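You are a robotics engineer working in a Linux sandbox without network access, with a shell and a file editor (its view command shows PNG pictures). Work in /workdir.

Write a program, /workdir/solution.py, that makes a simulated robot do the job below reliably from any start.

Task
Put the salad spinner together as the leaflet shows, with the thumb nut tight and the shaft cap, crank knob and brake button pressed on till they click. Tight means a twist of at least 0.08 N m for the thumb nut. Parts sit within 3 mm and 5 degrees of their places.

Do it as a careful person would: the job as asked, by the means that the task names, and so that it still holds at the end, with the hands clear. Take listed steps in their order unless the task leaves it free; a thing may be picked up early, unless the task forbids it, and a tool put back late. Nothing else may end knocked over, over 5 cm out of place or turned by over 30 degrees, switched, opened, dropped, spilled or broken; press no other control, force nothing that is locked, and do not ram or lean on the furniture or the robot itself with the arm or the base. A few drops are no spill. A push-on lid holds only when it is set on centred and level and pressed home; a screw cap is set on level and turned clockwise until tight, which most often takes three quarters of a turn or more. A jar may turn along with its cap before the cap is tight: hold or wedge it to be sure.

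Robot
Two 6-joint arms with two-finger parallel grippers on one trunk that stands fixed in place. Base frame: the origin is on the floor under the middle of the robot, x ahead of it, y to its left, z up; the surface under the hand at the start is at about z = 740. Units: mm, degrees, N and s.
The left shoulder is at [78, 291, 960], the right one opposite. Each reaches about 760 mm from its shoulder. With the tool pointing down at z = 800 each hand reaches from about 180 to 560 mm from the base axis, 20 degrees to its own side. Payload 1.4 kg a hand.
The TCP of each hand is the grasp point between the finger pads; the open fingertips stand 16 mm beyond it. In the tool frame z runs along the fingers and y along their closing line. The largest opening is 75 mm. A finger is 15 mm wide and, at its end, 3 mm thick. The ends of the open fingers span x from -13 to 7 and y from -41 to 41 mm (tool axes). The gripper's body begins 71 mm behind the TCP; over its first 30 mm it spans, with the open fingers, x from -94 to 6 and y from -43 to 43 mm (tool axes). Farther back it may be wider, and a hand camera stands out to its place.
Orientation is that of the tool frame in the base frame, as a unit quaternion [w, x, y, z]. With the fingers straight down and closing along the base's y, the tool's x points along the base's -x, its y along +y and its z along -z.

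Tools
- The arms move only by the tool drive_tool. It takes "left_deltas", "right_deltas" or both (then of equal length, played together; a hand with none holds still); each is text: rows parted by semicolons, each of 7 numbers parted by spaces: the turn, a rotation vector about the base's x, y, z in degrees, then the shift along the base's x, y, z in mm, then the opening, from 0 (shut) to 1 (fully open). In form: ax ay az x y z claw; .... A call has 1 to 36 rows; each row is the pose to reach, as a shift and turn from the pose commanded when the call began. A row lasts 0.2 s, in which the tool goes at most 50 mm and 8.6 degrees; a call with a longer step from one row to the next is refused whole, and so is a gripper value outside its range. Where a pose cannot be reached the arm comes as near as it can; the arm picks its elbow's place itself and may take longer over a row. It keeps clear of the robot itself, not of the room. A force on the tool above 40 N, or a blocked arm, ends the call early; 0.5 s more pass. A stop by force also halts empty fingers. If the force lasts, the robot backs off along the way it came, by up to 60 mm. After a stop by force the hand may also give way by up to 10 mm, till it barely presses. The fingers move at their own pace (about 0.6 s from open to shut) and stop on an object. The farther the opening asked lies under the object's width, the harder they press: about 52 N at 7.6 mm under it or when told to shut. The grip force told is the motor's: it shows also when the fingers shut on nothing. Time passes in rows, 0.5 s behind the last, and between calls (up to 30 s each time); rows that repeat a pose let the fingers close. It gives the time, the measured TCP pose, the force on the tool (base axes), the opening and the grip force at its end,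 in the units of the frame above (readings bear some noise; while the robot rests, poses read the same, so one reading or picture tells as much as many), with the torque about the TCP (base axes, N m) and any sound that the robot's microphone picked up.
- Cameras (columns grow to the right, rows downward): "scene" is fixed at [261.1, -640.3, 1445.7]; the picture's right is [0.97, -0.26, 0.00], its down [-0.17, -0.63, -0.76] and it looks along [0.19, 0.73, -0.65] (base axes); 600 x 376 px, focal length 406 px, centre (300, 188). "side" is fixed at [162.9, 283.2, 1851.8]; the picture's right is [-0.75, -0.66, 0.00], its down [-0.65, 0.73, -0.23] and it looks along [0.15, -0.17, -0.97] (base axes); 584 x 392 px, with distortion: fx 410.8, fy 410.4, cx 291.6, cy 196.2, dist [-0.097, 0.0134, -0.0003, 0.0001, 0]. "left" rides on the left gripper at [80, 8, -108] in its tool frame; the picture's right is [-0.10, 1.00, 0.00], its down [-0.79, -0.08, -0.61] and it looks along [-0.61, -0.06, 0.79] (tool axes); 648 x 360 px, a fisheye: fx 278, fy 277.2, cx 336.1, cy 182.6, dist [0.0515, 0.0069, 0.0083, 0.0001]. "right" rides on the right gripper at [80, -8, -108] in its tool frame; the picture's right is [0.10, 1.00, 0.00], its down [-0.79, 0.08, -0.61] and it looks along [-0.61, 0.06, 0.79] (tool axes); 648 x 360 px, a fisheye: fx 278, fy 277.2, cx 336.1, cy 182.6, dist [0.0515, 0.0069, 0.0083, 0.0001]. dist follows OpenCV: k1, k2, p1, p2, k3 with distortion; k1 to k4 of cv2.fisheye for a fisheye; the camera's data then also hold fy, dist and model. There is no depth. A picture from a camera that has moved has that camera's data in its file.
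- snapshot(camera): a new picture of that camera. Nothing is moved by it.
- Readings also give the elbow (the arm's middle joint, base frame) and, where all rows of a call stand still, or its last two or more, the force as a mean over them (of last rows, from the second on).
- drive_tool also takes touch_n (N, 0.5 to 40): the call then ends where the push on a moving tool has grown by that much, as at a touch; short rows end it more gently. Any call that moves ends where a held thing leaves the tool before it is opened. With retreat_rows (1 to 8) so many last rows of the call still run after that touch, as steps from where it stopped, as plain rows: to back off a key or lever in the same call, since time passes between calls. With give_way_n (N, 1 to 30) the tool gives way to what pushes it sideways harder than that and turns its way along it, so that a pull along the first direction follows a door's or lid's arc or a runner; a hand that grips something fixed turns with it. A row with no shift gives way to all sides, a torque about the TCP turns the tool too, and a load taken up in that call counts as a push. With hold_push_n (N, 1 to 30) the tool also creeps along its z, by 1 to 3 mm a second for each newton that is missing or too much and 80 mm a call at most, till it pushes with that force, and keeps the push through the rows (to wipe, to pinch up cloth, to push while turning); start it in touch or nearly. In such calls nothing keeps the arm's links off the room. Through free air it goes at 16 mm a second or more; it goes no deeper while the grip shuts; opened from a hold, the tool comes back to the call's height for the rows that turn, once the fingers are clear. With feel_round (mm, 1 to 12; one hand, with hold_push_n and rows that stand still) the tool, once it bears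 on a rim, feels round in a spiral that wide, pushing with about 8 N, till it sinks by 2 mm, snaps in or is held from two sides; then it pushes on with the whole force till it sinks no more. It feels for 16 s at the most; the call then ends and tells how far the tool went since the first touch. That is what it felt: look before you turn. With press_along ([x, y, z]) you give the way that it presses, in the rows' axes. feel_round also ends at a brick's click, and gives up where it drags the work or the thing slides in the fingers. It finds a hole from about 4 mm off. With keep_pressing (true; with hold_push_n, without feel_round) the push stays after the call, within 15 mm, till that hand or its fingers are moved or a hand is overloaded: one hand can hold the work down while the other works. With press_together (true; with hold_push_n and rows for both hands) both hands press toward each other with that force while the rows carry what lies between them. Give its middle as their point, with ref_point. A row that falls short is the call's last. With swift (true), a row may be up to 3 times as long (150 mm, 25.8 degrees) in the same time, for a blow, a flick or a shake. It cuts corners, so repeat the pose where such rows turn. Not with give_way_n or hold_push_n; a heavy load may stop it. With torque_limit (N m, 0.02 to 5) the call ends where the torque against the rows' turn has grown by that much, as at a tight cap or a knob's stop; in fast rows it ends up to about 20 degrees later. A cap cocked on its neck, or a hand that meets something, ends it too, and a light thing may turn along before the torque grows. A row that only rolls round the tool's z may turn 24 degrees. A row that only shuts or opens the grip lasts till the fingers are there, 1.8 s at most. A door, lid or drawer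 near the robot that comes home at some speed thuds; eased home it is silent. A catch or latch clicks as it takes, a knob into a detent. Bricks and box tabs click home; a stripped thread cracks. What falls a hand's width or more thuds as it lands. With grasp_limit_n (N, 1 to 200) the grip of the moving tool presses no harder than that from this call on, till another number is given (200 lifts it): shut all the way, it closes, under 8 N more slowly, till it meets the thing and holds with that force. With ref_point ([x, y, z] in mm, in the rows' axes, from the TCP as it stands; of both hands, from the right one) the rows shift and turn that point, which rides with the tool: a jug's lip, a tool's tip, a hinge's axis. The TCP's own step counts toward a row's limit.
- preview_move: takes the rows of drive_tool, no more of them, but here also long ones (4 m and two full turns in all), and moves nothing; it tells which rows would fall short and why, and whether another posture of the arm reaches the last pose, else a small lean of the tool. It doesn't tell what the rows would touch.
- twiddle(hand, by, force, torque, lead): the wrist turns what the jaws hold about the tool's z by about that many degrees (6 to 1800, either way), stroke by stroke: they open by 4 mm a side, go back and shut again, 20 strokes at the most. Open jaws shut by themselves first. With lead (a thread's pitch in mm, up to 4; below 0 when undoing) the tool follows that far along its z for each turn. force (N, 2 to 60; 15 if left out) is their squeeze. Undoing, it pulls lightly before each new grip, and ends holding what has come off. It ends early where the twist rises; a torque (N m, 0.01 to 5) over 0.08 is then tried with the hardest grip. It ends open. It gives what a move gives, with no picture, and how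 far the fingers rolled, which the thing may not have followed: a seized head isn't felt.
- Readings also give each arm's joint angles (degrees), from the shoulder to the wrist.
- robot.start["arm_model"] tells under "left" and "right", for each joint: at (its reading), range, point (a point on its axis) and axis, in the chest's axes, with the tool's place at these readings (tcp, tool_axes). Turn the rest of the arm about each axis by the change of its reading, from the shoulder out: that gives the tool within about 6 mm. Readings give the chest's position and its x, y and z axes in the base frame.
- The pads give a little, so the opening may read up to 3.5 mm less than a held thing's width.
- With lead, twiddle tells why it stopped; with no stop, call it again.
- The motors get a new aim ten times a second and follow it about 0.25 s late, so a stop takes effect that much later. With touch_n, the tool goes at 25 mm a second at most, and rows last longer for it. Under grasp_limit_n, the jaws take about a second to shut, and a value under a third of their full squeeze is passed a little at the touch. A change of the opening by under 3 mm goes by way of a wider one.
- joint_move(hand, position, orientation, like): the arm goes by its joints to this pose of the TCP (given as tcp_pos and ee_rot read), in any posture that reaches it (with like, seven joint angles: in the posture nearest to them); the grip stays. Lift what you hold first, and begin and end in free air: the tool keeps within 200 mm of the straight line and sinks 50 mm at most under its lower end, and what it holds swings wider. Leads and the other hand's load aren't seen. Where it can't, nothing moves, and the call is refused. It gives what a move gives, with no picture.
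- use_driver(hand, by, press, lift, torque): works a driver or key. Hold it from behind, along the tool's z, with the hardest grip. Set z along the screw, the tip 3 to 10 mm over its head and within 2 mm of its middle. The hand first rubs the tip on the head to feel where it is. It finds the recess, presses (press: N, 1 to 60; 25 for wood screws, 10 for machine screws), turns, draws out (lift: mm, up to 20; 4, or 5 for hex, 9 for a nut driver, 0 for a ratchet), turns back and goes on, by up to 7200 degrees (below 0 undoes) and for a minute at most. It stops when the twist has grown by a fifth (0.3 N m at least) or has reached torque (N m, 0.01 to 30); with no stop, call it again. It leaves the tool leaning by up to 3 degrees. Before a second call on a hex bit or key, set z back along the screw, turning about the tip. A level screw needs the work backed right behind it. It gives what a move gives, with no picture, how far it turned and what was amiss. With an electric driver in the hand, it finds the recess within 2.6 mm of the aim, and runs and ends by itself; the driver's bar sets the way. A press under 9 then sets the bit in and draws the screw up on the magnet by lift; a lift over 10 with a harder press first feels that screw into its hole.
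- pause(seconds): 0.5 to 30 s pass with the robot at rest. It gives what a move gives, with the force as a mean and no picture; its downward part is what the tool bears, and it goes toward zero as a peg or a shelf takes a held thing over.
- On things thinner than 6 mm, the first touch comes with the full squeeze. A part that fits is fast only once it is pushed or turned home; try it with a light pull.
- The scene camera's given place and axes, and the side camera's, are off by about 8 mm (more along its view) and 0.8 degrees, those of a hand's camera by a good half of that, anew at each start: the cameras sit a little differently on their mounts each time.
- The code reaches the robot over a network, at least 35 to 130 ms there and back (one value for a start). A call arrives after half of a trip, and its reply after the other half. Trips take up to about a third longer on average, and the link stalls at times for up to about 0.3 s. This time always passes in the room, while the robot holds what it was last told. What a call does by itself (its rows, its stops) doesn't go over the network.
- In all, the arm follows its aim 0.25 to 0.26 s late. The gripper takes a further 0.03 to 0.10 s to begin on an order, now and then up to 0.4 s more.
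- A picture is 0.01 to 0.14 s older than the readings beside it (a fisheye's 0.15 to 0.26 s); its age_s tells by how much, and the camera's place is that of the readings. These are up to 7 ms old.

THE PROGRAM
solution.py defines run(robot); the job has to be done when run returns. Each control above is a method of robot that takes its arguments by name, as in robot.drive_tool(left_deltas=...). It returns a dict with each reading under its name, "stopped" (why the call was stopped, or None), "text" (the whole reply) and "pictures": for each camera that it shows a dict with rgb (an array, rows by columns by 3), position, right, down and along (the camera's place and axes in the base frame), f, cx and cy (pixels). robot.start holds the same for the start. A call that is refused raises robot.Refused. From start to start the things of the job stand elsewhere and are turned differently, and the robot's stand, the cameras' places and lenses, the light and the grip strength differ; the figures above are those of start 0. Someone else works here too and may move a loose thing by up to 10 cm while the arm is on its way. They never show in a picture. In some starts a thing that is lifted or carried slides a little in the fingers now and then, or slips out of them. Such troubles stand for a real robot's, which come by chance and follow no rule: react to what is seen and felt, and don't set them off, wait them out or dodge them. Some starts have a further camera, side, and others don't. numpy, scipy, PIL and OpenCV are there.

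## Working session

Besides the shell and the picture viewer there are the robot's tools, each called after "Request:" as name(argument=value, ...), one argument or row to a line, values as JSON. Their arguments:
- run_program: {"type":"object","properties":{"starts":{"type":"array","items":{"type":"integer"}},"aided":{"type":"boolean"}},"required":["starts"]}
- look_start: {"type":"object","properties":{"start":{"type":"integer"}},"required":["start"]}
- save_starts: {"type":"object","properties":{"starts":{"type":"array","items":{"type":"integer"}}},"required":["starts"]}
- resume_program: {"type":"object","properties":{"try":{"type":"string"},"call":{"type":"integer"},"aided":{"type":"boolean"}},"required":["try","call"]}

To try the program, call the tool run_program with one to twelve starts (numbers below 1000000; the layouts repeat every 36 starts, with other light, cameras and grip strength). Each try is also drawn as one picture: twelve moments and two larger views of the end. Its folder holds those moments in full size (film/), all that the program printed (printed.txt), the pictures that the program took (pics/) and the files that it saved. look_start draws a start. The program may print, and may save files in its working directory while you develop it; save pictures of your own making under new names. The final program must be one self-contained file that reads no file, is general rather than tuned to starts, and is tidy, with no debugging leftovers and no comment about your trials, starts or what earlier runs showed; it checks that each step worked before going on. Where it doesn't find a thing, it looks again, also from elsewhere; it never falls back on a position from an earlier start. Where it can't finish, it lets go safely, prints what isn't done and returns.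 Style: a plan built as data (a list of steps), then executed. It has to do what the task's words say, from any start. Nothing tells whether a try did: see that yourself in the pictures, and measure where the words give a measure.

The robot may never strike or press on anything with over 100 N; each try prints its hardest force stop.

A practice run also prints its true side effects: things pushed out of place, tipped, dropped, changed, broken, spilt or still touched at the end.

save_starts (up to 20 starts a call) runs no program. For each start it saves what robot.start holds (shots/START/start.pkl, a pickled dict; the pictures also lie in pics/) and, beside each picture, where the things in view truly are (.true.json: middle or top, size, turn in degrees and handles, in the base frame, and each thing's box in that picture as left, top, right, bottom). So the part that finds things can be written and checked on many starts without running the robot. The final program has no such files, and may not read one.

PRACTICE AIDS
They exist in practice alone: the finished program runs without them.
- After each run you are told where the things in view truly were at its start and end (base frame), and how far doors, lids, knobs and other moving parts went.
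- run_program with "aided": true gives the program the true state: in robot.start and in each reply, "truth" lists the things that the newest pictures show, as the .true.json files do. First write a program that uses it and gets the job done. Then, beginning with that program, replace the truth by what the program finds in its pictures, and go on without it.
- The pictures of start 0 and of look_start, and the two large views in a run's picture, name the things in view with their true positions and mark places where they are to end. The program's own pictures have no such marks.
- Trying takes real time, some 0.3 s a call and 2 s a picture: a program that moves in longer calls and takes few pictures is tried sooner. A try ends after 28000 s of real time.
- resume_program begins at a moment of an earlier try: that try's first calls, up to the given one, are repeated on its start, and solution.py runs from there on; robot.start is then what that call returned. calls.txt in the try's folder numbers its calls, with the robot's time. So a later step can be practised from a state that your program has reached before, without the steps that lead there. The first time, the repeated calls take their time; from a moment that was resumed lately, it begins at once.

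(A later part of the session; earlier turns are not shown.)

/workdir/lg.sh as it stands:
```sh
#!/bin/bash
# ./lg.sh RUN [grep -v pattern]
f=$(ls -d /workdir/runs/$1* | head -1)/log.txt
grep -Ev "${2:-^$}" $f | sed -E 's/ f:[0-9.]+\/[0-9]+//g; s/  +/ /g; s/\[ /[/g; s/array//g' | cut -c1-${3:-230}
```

```bash
cd /workdir; wc -l src/*.py; ./lg.sh 041_start134 "update|settled|search|watch" 200
```

```text
    78 src/base0.py
    11 src/cal0.py
   146 src/dev.py
    31 src/e1.py
    20 src/e10.py
    21 src/e11.py
    25 src/e12.py
    22 src/e13.py
    40 src/e14.py
    34 src/e2.py
    30 src/e3.py
    79 src/e4.py
    19 src/e5.py
    21 src/e6.py
    14 src/e7.py
    16 src/e8.py
    24 src/e9.py
   185 src/p1_geom.py
   203 src/p2_shapes.py
   311 src/p3_vision.py
   373 src/p4_world.py
   194 src/p5_arms.py
   332 src/p6_plan.py
   664 src/p7_task.py
    33 src/vis0.py
  2926 total
[24 136s] calibrated board:0.94/767 lid:0.82/1885 disc:0.91/590 basket:0.73/1029 bowl:0.81/1051
[24 139s] choose wheel 0.74 lead 0.74
[24 141s] choose gear 0.72 lead 0.73
[24 142s] choose cap 0.67 lead 0.56
[24 142s] choose nut 0.83 lead 0.83
[24 143s] choose knob 0.77 lead 0.77
[24 144s] choose button 0.49 lead 0.48
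[24 144s] lid E[632.3 -125.5 773.7] y-90 t0.7 
[24 144s] disc E[515. 453.1 775.2] y-0 t0.9 
[24 144s] basket E[653.6 315.9 789.5] y0 t0.2 
[24 144s] bowl E[638.1 110.5 799.9] y-0 t0.2 
[24 144s] board E[592.6 110.1 765. ] y-0 t0.0 
[24 144s] wheel E[478.2 -226.7 764.7] y-2 t0.2 
[24 144s] gear E[448.6 269.9 758.4] y-1 t0.1 
[24 144s] cap E[406. 169. 757.1] y-0 t0.2 
[24 144s] nut E[506.5 -349.3 748.1] y0 t0.4 
[24 144s] knob E[401.2 -253.3 756.6] y0 t0.3 
[24 144s] button E[411.5 -138.6 758.6] y0 t0.2 
[24 144s] == checkpoint basket call 24
[24 144s] move basket left last cost 2.13 site (0, 0, 42) pick [-1. 57. 66. 19. 90. -1.] pitch 37 goal [638. 110. 761.] [18. 60. 57. 25. 88. -4.] pitch 37 tilt 0 yaw -23
[33 210s] fingers 0 20.20 tool [649.3 316.1 802.9]
[34 214s] took basket E[650.2 317. 832.1] y0 t1.2 w 20.20
[40 262s] in hand basket E[629.4 112.5 896.7] y-23 t2.5 miss [-10.1 2.2 98.2] | bowl E[638. 110.6 799.9] y-0 t0.2 
[46 301s] in hand basket E[638.8 111.1 843.5] y-24 t0.2 miss [1.3 0.5 44.9] | bowl E[637.5 110.7 799.9] y-0 t0.2 
[49 325s] press 3 {} off [0.2 -0.5 -0.2] F [-3.0, 1.9, 3.4] w 20.20 
[54 347s] choose basket 0.75 lead 0.75
[54 347s] checked bowl basket E[637.3 110.6 798.6] y-24 t0.2 
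[54 347s] == checkpoint disc call 54
[54 347s] move disc left last cost 3.33 site (0, 0, 18) pick [-19. 38. 108. -3. 88. -3.] pitch 36 goal [637. 111. 829.] [18. 58. 51. 33. 87. -4.] pitch 37 tilt 0 yaw -38
[63 406s] fingers 0 10.50 tool [506. 450.6 780.1]
[64 413s] took disc E[510.9 450.9 822.3] y-0 t1.5 w 10.50
[71 461s] in hand disc E[632.7 111.3 882.7] y-38 t1.0 miss [-4.9 0.8 32.3] | bowl E[637.2 110.6 799.9] y-0 t0.2 
[75 471s] in hand disc E[636.7 110.8 879.9] y-38 t0.2 miss [-0.6 0.1 29.5] | bowl E[637.2 110.6 799.9] y-0 t0.2 
[77 477s] press 3 {} off [0.6 -0.6 0.1] F [2.0, 0.1, 2.2] w 10.50 
[82 495s] choose disc 0.74 lead 0.74
[82 495s] checked bowl disc E[637.5 110.9 850.4] y-38 t0.2 
[82 495s] == checkpoint lid call 82
[82 495s] move lid left last cost 18.83 site (-45.9, -20, 21) pick [41. 82. 28. 26. 122. 28.] pitch 52 goal [637. 111. 839.] [7. 58. 54. 27. 56. -33.] pitch 51 tilt 0 yaw -143
[96 546s] fingers 0 15.50 tool [605.7 -79.2 784.5]
[97 551s] took lid E[627.7 -121.1 797.5] y-90 t1.6 w 15.50
[104 603s] in hand lid E[632.5 113.3 898.6] y-143 t2.9 miss [-6.7 2.5 38. ] | bowl E[638.1 111. 799.9] y-0 t0.2 
[110 633s] in hand lid E[638.9 112.4 902.2] y-143 t0.3 miss [0.6 1.1 41.6] | bowl E[638.1 111.1 799.9] y-0 t0.2 
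[118 680s] press 3 {} off [0.2 -2.5 -1.6] F [1.2, 0.2, 2.3] w 15.50 
[123 701s] choose lid 0.66 lead 0.64
[123 701s] checked bowl lid E[637. 110.5 860.6] y-143 t0.2 
[123 701s] == checkpoint gear call 123
[131 758s] choose gear 0.73 lead 0.34
[131 758s] located gear E[447.7 269. 759.3] y1 t0.1 
[131 758s] move gear left last cost 5.04 site (0, 0, 7.5) pick [12. 28. 128. -6. 115. 36.] pitch 37 goal [638. 111. 851.] [18. 57. 49. 35. 92. 3.] pitch 37 tilt 1 yaw -46
[137 791s] fingers 0 28.10 tool [443.2 265.3 770.6]
[138 795s] took gear E[450.2 266.3 792.9] y1 t0.2 w 28.10
[145 832s] in hand gear E[637.2 106.8 907.6] y-45 t1.7 miss [-1. -4. 50.6] | disc E[638. 110.9 850.5] y-38 t0.7 
[153 873s] in hand gear E[638.3 111.6 884.8] y-44 t0.7 miss [0.2 0.6 27.8] | disc E[638. 110.9 850.5] y-38 t0.7 
[156 902s] press 3 {} off [1.3 -0.9 -0.8] F [0.8, 0.6, 3.0] w 28.10 
[161 933s] choose gear 0.66 lead 0.67
[161 933s] checked disc gear E[638.6 110.4 857. ] y-46 t0.7 
[161 933s] == checkpoint cap call 161
[170 975s] choose cap 0.85 lead 0.44
[170 975s] hole cap 2 2.15 axis [0. 0. 1.]
[170 975s] located cap E[407.2 170.5 748.7] y-0 t0.2 
[170 975s] move cap left last cost 5.48 site (0, 0, 9.5) pick [30. 30. 126. 2. 122. 54.] pitch 37 goal [639. 110. 864.] [19. 58. 45. 39. 92. 3.] pitch 37 tilt 1 yaw -46
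[174 996s] hole cap 3 2.52 axis [0. 0. 1.]
[179 1011s] fingers 0 18.90 tool [402.5 169.6 759.1]
[180 1013s] took cap E[409.7 170.4 785.1] y0 t0.3 w 18.90
[187 1061s] in hand cap E[637.9 109. 908. ] y-46 t1.0 miss [-1.1 -1.5 36.6] | disc E[638.8 110.3 850.5] y-38 t0.7 
[192 1092s] in hand cap E[639.9 111.8 886.7] y-46 t1.0 miss [0.7 1.2 15.3] | disc E[638.9 110.4 850.5] y-38 t0.7 
[199 1145s] press 3 {} off [1.5 -1.1 0.3] F [0.7, 0.3, 2.3] w 18.90 
[201 1178s] reply ['heard: snap']
[201 1178s] press 14 {'ff': 1} off [-2.1 -0.2 0. ] F [0.7, 0.4, 1.3] w 18.90 
[205 1191s] choose cap 0.81 lead 0.81
[205 1191s] checked disc cap E[638.7 111.2 871.5] y-46 t0.7 
[205 1191s] == checkpoint wheel call 205
[212 1218s] choose wheel 0.75 lead 0.74
[212 1218s] pin 2 lead 13.42 wheel E[477.5 -227.5 764.4] y67 t0.3 
[212 1218s] located wheel E[477.5 -227.5 764.4] y67 t0.3 
[212 1218s] move wheel right last cost 13.60 site (0, 0, 18) pick [-4. 36. 116. 4. 43. -60.] pitch 51 goal [602. 83. 852.] [34. 59. 51. 16. 83. -5.] pitch 51 tilt 0 yaw 44
[216 1242s] pin 3 lead 14.51 wheel E[477.1 -228.2 764.1] y67 t0.3 
[220 1257s] fingers 0 17.20 tool [473.4 -234.7 777.6]
[221 1259s] took wheel E[477.7 -228.3 798.3] y66 t0.5 w 17.20
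[227 1306s] in hand wheel E[602.2 85.1 906.4] y42 t2.3 miss [0.4 2.2 42.8] | lid E[638.5 110.5 860.7] y-143 t0.2 
[235 1365s] in hand wheel E[602.5 81.4 902.5] y49 t0.5 miss [1. -1.2 38.9] | lid E[638.5 110.6 860.7] y-143 t0.1 
[240 1411s] press 3 {} off [1.2 1.2 -0.7] F [-0.4, -0.5, 1.8] w 17.20 
[245 1431s] choose wheel 0.68 lead 0.69
[245 1431s] checked lid wheel E[602.4 83.5 863.7] y49 t0.1 
[245 1432s] == checkpoint nut call 245
[252 1462s] choose nut 0.78 lead 0.38
[252 1462s] hole nut 2 2.40 axis [0. -0. 1.]
[252 1462s] located nut E[505.2 -349.1 748.6] y0 t0.1 
[252 1462s] move nut right last cost 7.74 site (0, 0, 8.5) pick [-17. 40. 112. -1. 50. -52.] pitch 47 goal [602. 84. 873.] [37. 65. 34. 31. 96. 6.] pitch 47 tilt 0 yaw -16
[255 1483s] hole nut 3 2.40 axis [-0. -0. 1.]
[259 1505s] fingers 0 23.40 tool [500.3 -354.5 756.3]
[260 1508s] took nut E[506.3 -350. 784.9] y-0 t0.4 w 23.40
[266 1553s] in hand nut E[597.6 81.3 909.4] y-16 t0.3 miss [-5. -2.4 28.8] | lid E[639.4 111.7 860.8] y-143 t0.1 
[272 1570s] in hand nut E[603.6 82.7 898.3] y-16 t0.5 miss [0.9 -1. 17.7] | lid E[639.4 111.8 860.8] y-143 t0.1 
[277 1588s] press 3 {} off [-0.2 1.2 6.1] F [4.1, 3.6, 2.2] w 23.30 
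[282 1600s] choose nut 0.76 lead 0.76
[282 1600s] checked lid nut E[602.4 83.5 886.3] y-16 t0.1 
[282 1600s] == checkpoint tighten call 282
[282 1601s] strokes left 23.12 (84, 'pitch 51')
[282 1601s] strokes right 51.09 (36, 'pitch 51')
[292 1621s] fingers 0 23.00 tool [595.7 78.8 899.4]
[294 1636s] press 6 {'torque_limit': 0.2} turn 14 off [0.3 -0.1 5.7] F [-5.2, 0.7, 5.8] w 23.00 
[296 1640s] stroke 105.25 False above 5.73 nut E[603.3 82.9 886.3] y-15 t0.1 lid E[639.2 111.8 860.8] y-142 t0.1 T [-0.07, -0.04]
[300 1654s] fingers 0 23.20 tool [595.1 78.6 895.8]
[302 1668s] press 6 {'torque_limit': 0.2} turn 14 off [-0. 0.1 5.8] F [-4.8, 0.9, 6.9] w 23.20 
[304 1672s] stroke 105.19 False above 5.82 nut E[601.5 83.7 886.6] y-18 t0.4 lid E[639. 110.7 861. ] y-144 t0.1 T [-0.03, -0.03]
[308 1688s] fingers 0 23.10 tool [595.1 77.4 896.4]
[310 1708s] press 6 {'torque_limit': 0.2} turn 14 off [0. 0.2 5.6] F [-5.4, 0.7, 6.7] w 22.70 
[312 1712s] stroke 104.74 False above 5.55 nut E[602.8 82.1 886.3] y-15 t0.5 lid E[639. 110.7 861. ] y-142 t0.2 T [-0.04, -0.01]
[316 1732s] fingers 0 23.10 tool [595.3 76.9 895. ]
[318 1753s] press 6 {'torque_limit': 0.2} turn 14 off [-0. 0.2 5.3] F [0.3, 1.0, 8.1] w 23.10 
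[320 1761s] stroke 104.67 False above 5.26 nut E[602.4 82.2 886. ] y-15 t0.5 lid E[638.7 110.7 861. ] y-142 t0.2 T [0.0, 0.0]
[324 1777s] fingers 0 23.00 tool [595.4 77.3 892.3]
[326 1797s] press 6 {'torque_limit': 0.2} turn 14 off [-0. 0.2 4.8] F [-4.0, -0.5, 7.1] w 22.90 
[328 1803s] stroke 104.85 False above 4.80 nut E[601.6 82.5 885.4] y-16 t0.6 lid E[638.2 110.7 860.9] y-142 t0.2 T [-0.02, 0.04]
[332 1820s] fingers 0 23.30 tool [595.3 78.6 894.6]
[334 1849s] press 6 {'torque_limit': 0.2} turn 14 off [-0. 0.2 4.4] F [1.7, 1.1, 7.4] w 23.30 
[336 1855s] stroke 104.72 False above 4.45 nut E[600.5 82.5 885. ] y-16 t0.7 lid E[637.3 110.5 860.8] y-143 t0.2 T [-0.01, -0.01]
[340 1870s] fingers 0 23.10 tool [594.8 76.3 894.8]
[342 1889s] press 6 {'torque_limit': 0.2} turn 14 off [-0. 0.3 4.4] F [-4.4, 0.5, 6.8] w 23.10 
[344 1895s] stroke 104.86 False above 4.42 nut E[601. 81.8 885. ] y-16 t0.5 lid E[637.8 109.7 860.9] y-143 t0.2 T [0.06, 0.0]
[348 1909s] fingers 0 22.90 tool [596.1 76.8 894.8]
[350 1933s] press 6 {'torque_limit': 0.2} turn 14 off [-0. 0.3 4.1] F [-6.1, 1.4, 6.7] w 22.90 
[352 1939s] stroke 104.58 False above 4.08 nut E[602.1 81.7 884.7] y-15 t0.6 lid E[638.5 110.1 860.9] y-142 t0.2 T [-0.01, 0.03]
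[356 1952s] fingers 0 22.80 tool [594.9 75.9 894.8]
[358 1974s] press 6 {'torque_limit': 0.2} turn 14 off [-0. 0.3 3.7] F [2.8, 0.2, 9.1] w 22.80 
[360 1979s] stroke 105.30 False above 3.73 nut E[602.6 80.7 884.4] y-14 t0.6 lid E[638.4 109.7 860.9] y-141 t0.2 T [0.01, 0.01]
[364 1992s] fingers 0 23.10 tool [595.4 75.9 894.7]
[366 2014s] press 6 {'torque_limit': 0.2} turn 14 off [-0. 0.3 3.4] F [-3.5, 0.5, 7.4] w 23.10 
[368 2021s] stroke 104.83 False above 3.38 nut E[602.2 80.9 884. ] y-15 t0.7 lid E[638.6 109.3 860.9] y-142 t0.3 T [0.01, 0.0]
[372 2038s] fingers 0 23.00 tool [596.3 76.7 894.1]
[374 2063s] press 6 {'torque_limit': 0.2} turn 14 off [-0. 0.3 3.1] F [-4.4, 0.9, 7.3] w 23.00 
[376 2072s] stroke 104.85 False above 3.10 nut E[601.5 81.1 883.7] y-16 t0.7 lid E[638.1 109.2 860.9] y-142 t0.2 T [-0.02, 0.03]
[380 2089s] fingers 0 23.20 tool [595.2 75.5 891.5]
[382 2117s] press 6 {'torque_limit': 0.2} turn 14 off [-0. 0.3 2.8] F [-3.9, 1.1, 7.6] w 23.20 
[384 2123s] stroke 105.15 False above 2.79 nut E[602.8 80.8 883.3] y-14 t0.8 lid E[638.8 109.7 860.8] y-141 t0.2 T [-0.06, 0.0]
[388 2140s] fingers 0 23.10 tool [595.9 75.1 891.5]
[390 2165s] press 6 {'torque_limit': 0.2} turn 14 off [-0. 0.3 2.4] F [-7.1, 0.3, 6.0] w 23.10 
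[392 2172s] stroke 104.85 False above 2.38 nut E[602.6 80.7 882.9] y-15 t0.7 lid E[638.8 109.5 860.8] y-141 t0.2 T [-0.02, -0.02]
[396 2187s] fingers 0 23.20 tool [596.3 74.8 891.5]
[398 2210s] press 6 {'torque_limit': 0.2} turn 14 off [-0.1 0.3 2.1] F [-4.3, 1.3, 5.9] w 23.10 
[400 2215s] stroke 104.84 False above 2.12 nut E[603.8 80. 882.6] y-13 t0.7 lid E[639. 109.9 860.8] y-139 t0.2 T [-0.01, -0.02]
[404 2231s] fingers 0 22.90 tool [597.7 75.5 891.9]
[406 2256s] press 6 {'torque_limit': 0.2} turn 14 off [-0.1 0.3 1.7] F [-5.6, 2.0, 6.5] w 22.80 
[408 2262s] stroke 105.05 False above 1.69 nut E[603.9 80.1 882.3] y-13 t0.7 lid E[639. 110.1 860.9] y-139 t0.2 T [0.0, 0.01]
[412 2278s] fingers 0 23.00 tool [598.2 76.9 892.7]
[414 2302s] press 6 {'torque_limit': 0.2} turn 14 off [-0.1 0.3 1.6] F [-0.9, 0.3, 6.9] w 23.00 
[416 2307s] stroke 105.21 False above 1.61 nut E[604. 80.2 882.2] y-13 t0.8 lid E[639.3 109.9 860.8] y-140 t0.2 T [0.02, 0.02]
[420 2324s] fingers 0 23.30 tool [596.5 74.9 887.9]
[422 2346s] press 6 {'torque_limit': 0.2} turn 14 off [-0.1 0.3 1.2] F [3.0, -0.2, 7.9] w 23.30 
[424 2352s] stroke 105.33 False above 1.23 nut E[604.3 79.9 881.8] y-13 t0.7 lid E[639.5 109.7 860.8] y-140 t0.2 T [-0.03, 0.0]
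[428 2369s] fingers 0 23.20 tool [597.4 73.6 891.5]
[430 2390s] press 6 {'torque_limit': 0.2} turn 14 off [-0.1 0.3 0.9] F [-6.1, 0.6, 6.5] w 23.20 
[432 2394s] stroke 104.80 False above 0.92 nut E[604.6 78.8 881.5] y-12 t0.7 lid E[639.1 109.4 860.8] y-138 t0.2 T [0.03, 0.02]
[436 2407s] fingers 0 22.80 tool [597.5 74.3 890.6]
[438 2427s] press 6 {'torque_limit': 0.2} turn 14 off [-0.1 0.3 0.6] F [-4.6, -0.2, 6.3] w 22.80 
[440 2432s] stroke 104.82 False above 0.63 nut E[604.2 79.3 881.2] y-12 t0.7 lid E[639.2 109.3 860.8] y-139 t0.2 T [-0.05, 0.02]
[444 2447s] fingers 0 23.20 tool [597.3 74.3 891.1]
[446 2464s] press 6 {'torque_limit': 0.2} turn 14 off [-0.1 0.4 0.4] F [-3.4, 1.3, 4.6] w 23.20 
[448 2470s] stroke 104.93 False above 0.37 nut E[604.4 79.3 880.9] y-12 t0.8 lid E[639.1 109.7 860.8] y-139 t0.2 T [0.01, -0.01]
[452 2485s] fingers 0 22.90 tool [597.6 73.7 888.9]
[454 2500s] reply ['stopped in row 13 (left hand): the torque grew by the amount asked; the commanded pose is now the measured one']
[454 2500s] press 6 {'torque_limit': 0.2} turn 14 off [-0.1 0.4 -0. ] F [1.3, 0.0, 0.5] w 23.40 
[456 2505s] stroke 54.42 True above -0.01 nut E[605.8 77.3 880.4] y-9 t0.8 lid E[639. 109.3 860.7] y-136 t0.2 T [0.03, -0.01]
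[460 2517s] fingers 0 23.40 tool [598.8 74.1 890.1]
[462 2526s] reply ['stopped in row 3 (left hand): the torque grew by the amount asked; the commanded pose is now the measured one']
[462 2526s] press 9 {'torque_limit': 0.25} turn 14 off [-0.1 0.4 -0.2] F [-5.1, 4.3, -1.5] w 23.40 
[464 2531s] stroke 1.50 True above -0.21 nut E[604.8 79.7 880.5] y-13 t0.7 lid E[640. 109.4 860.8] y-140 t0.2 T [0.03, -0.05]
[468 2542s] == checkpoint knob call 468
[468 2542s] pin 0 lead 0.00 wheel E[604.7 80.4 863.1] y57 t0.5 
[470 2548s] pin 1 lead 2.47 wheel E[604.3 79.7 863.1] y56 t0.5 
[477 2569s] pin 2 lead 2.30 wheel E[604. 78.9 863.1] y57 t0.4 
[481 2579s] pin 3 lead 3.42 wheel E[604.2 78.9 863.1] y56 t0.4 
[487 2594s] choose knob 0.69 lead 0.43
[487 2594s] hole knob 2 2.40 axis [0. 0. 1.]
[487 2594s] located knob E[400.9 -252.7 756.3] y-0 t0.1 
[487 2595s] move knob left last cost 12.31 site (0, 0, 27) pick [58. 65. 65. -2. 89. -1.] pitch 51 goal [618. 100. 862.] [13. 47. 67. 23. 58. -31.] pitch 51 tilt 0 yaw 3
[494 2618s] hole knob 3 2.40 axis [0. 0. 1.]
[498 2626s] fingers 0 16.80 tool [396.6 -243.7 773.3]
[499 2627s] took knob E[402.8 -253.2 790. ] y-0 t0.5 w 16.80
[506 2650s] pin 2 lead 10.49 wheel E[604.2 78.8 863.1] y57 t0.3 
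[506 2650s] in hand knob E[618.7 99.7 926.3] y4 t2.2 miss [0.1 -0.1 48.3] | wheel E[604.2 78.8 863.1] y56 t0.3 
[510 2661s] pin 2 lead 6.93 wheel E[604.1 78.7 863.1] y57 t0.3 
[510 2661s] in hand knob E[619.1 101.3 899.1] y4 t1.0 miss [1. 1.5 21.2] | wheel E[604.1 78.8 863.1] y57 t0.3 
[518 2688s] press 3 {} off [2.7 -2. -0. ] F [-0.3, -0.4, 2.0] w 16.80 
[520 2703s] press 14 {'ff': 1} off [3.6 -3.5 0.7] F [4.1, -1.0, 1.4] w 16.80 
[521 2719s] reply ['heard: snap']
[521 2719s] press 19 {'ff': 1} off [3.7 -5.8 -0.7] F [0.5, -0.1, 2.1] w 16.80 
[525 2758s] TROUBLE the seat is not where it was
[534 2785s] choose bowl 0.00 lead 0.31
[540 2805s] choose bowl 0.00 lead 0.81
[540 2805s] located bowl E[634.3 104.2 802.5] y-0 t1.0 
[548 2831s] choose knob 0.76 lead 0.31
[548 2831s] checked wheel knob E[609.2 112.4 880.9] y-24 t1.3 
[548 2831s] == checkpoint button call 548
[557 2861s] choose button 0.81 lead 0.31
[557 2861s] hole button 2 1.77 axis [-0. -0. 1.]
[557 2861s] located button E[416.2 -137.5 747.7] y-0 t0.2 
[557 2861s] move button left last cost 4.48 site (0, 0, 9) pick [56. 68. 49. 42. 116. 52.] pitch 31 goal [628. 164. 855.] [14. 54. 53. 40. 90. -3.] pitch 32 tilt 2 yaw -17
[563 2881s] hole button 3 2.01 axis [0. -0. 1.]
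[568 2892s] fingers 0 24.70 tool [412.3 -138.2 760.4]
[569 2894s] took button E[418.9 -139.6 783.3] y0 t0.4 w 24.70
[576 2920s] in hand button E[624.6 166.1 921. ] y-17 t1.5 miss [-2.9 0.9 59. ] | lid E[633.4 105.3 864.7] y-174 t1.5 
[584 2944s] in hand button E[627.4 166.2 879. ] y-17 t1.9 miss [0. 0.9 16.8] | lid E[633.6 105.5 864.9] y-174 t1.5 
[589 2963s] press 3 {} off [1.6 0.4 1.4] F [-0.4, 0.4, 4.6] w 24.70 
[591 2970s] reply ['left hand out of reach, approached as far as the arm can: row 3 (row 3: the arm would meet the other arm; short by 7.0 mm and 1.0 degrees)']
[591 2970s] press 14 {'ff': 1} off [0.6 1.5 -1.5] F [-5.2, 1.5, 5.6] w 24.70 
[592 2974s] reply ['left hand out of reach, approached as far as the arm can: row 1 (row 1: the arm would meet the other arm; short by 24.0 mm and 4.0 degrees)']
[592 2974s] press 19 {'ff': 1} off [0.7 1.4 -1.1] F [-1.2, 1.0, 5.8] w 24.70 
[593 2977s] reply ['left hand out of reach, approached as far as the arm can: row 1 (row 1: the arm would meet the other arm; short by 22.0 mm and 3.0 degrees)']
[593 2977s] press 26 {'ff': 1} off [0.7 1.4 -1.1] F [-1.3, 0.0, 6.1] w 24.70 
[596 2989s] in hand button E[617.5 168.5 863.6] y-17 t2.2 miss [-0.3 0.7 2.2] | lid E[631.8 109.7 864.8] y-166 t1.0 
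[604 3031s] in hand button E[611.6 170.3 869.1] y-17 t1.0 miss [-6.2 2.4 7.5] | lid E[632. 109.7 865. ] y-166 t1.1 
[612 3062s] in hand button E[612.5 169.3 873.7] y-17 t1.0 miss [-5.4 1.2 12. ] | lid E[632.2 109.8 865.1] y-166 t1.1 
[620 3090s] in hand button E[612.4 169.6 871.3] y-17 t1.1 miss [-5.6 1.6 9.4] | lid E[632.5 109.9 865.2] y-166 t1.1 
[628 3119s] in hand button E[612.7 170.3 868.8] y-17 t0.4 miss [-5.5 2.1 6.9] | lid E[632.7 110. 865.3] y-166 t1.2 
[636 3153s] press 3 {} off [-4. 0.8 5.3] F [-1.0, 0.4, 2.1] w 24.70 
[638 3159s] reply ['left hand out of reach, approached as far as the arm can: row 2 (row 2: the arm would meet the other arm; short by 14.0 mm and 2.0 degrees)']
[638 3159s] press 14 {'ff': 1} off [-4.3 1.6 4.6] F [0.7, 0.3, 4.2] w 24.70 
[639 3162s] reply ['left hand out of reach, approached as far as the arm can: row 1 (row 1: the arm would meet the other arm; short by 24.0 mm and 4.0 degrees)']
[639 3162s] press 19 {'ff': 1} off [-4.3 1.6 4.6] F [-0.4, 0.0, 4.4] w 24.70 
[640 3164s] reply ['left hand out of reach, approached as far as the arm can: row 1 (row 1: the arm would meet the other arm; short by 22.0 mm and 3.0 degrees)']
[640 3164s] press 26 {'ff': 1} off [-4.3 1.6 4.6] F [-0.2, -0.3, 4.4] w 24.70 
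[643 3174s] in hand button E[612.1 169.6 877.5] y-17 t0.2 miss [2.6 3.8 16.2] | lid E[634.4 111.4 865.3] y-155 t1.2 
[643 3174s] TROUBLE the seat is not where it was
[652 3209s] in hand button E[607.7 168.7 924.9] y-13 t1.5 miss [-1.7 3.1 63.5] | lid E[634.4 111.2 865.5] y-155 t1.3 
[657 3223s] in hand button E[609.8 166.3 875.9] y-13 t1.5 miss [0.2 0.7 14.5] | lid E[634.6 111.2 865.6] y-155 t1.3 
[662 3240s] press 3 {} off [1.3 -0.8 -0.2] F [-4.1, 0.9, 2.6] w 24.70 
[664 3251s] reply ['heard: snap']
[664 3251s] press 14 {'ff': 1} off [0.6 -0.1 -0.3] F [-3.9, 1.0, 0.2] w 24.70 
[668 3264s] choose button 0.75 lead 0.73
[668 3264s] checked lid button E[610.5 164.5 861.5] y-13 t1.4 
[668 3264s] clearing
[675 3282s] END pics 135 cpu 142.58
```

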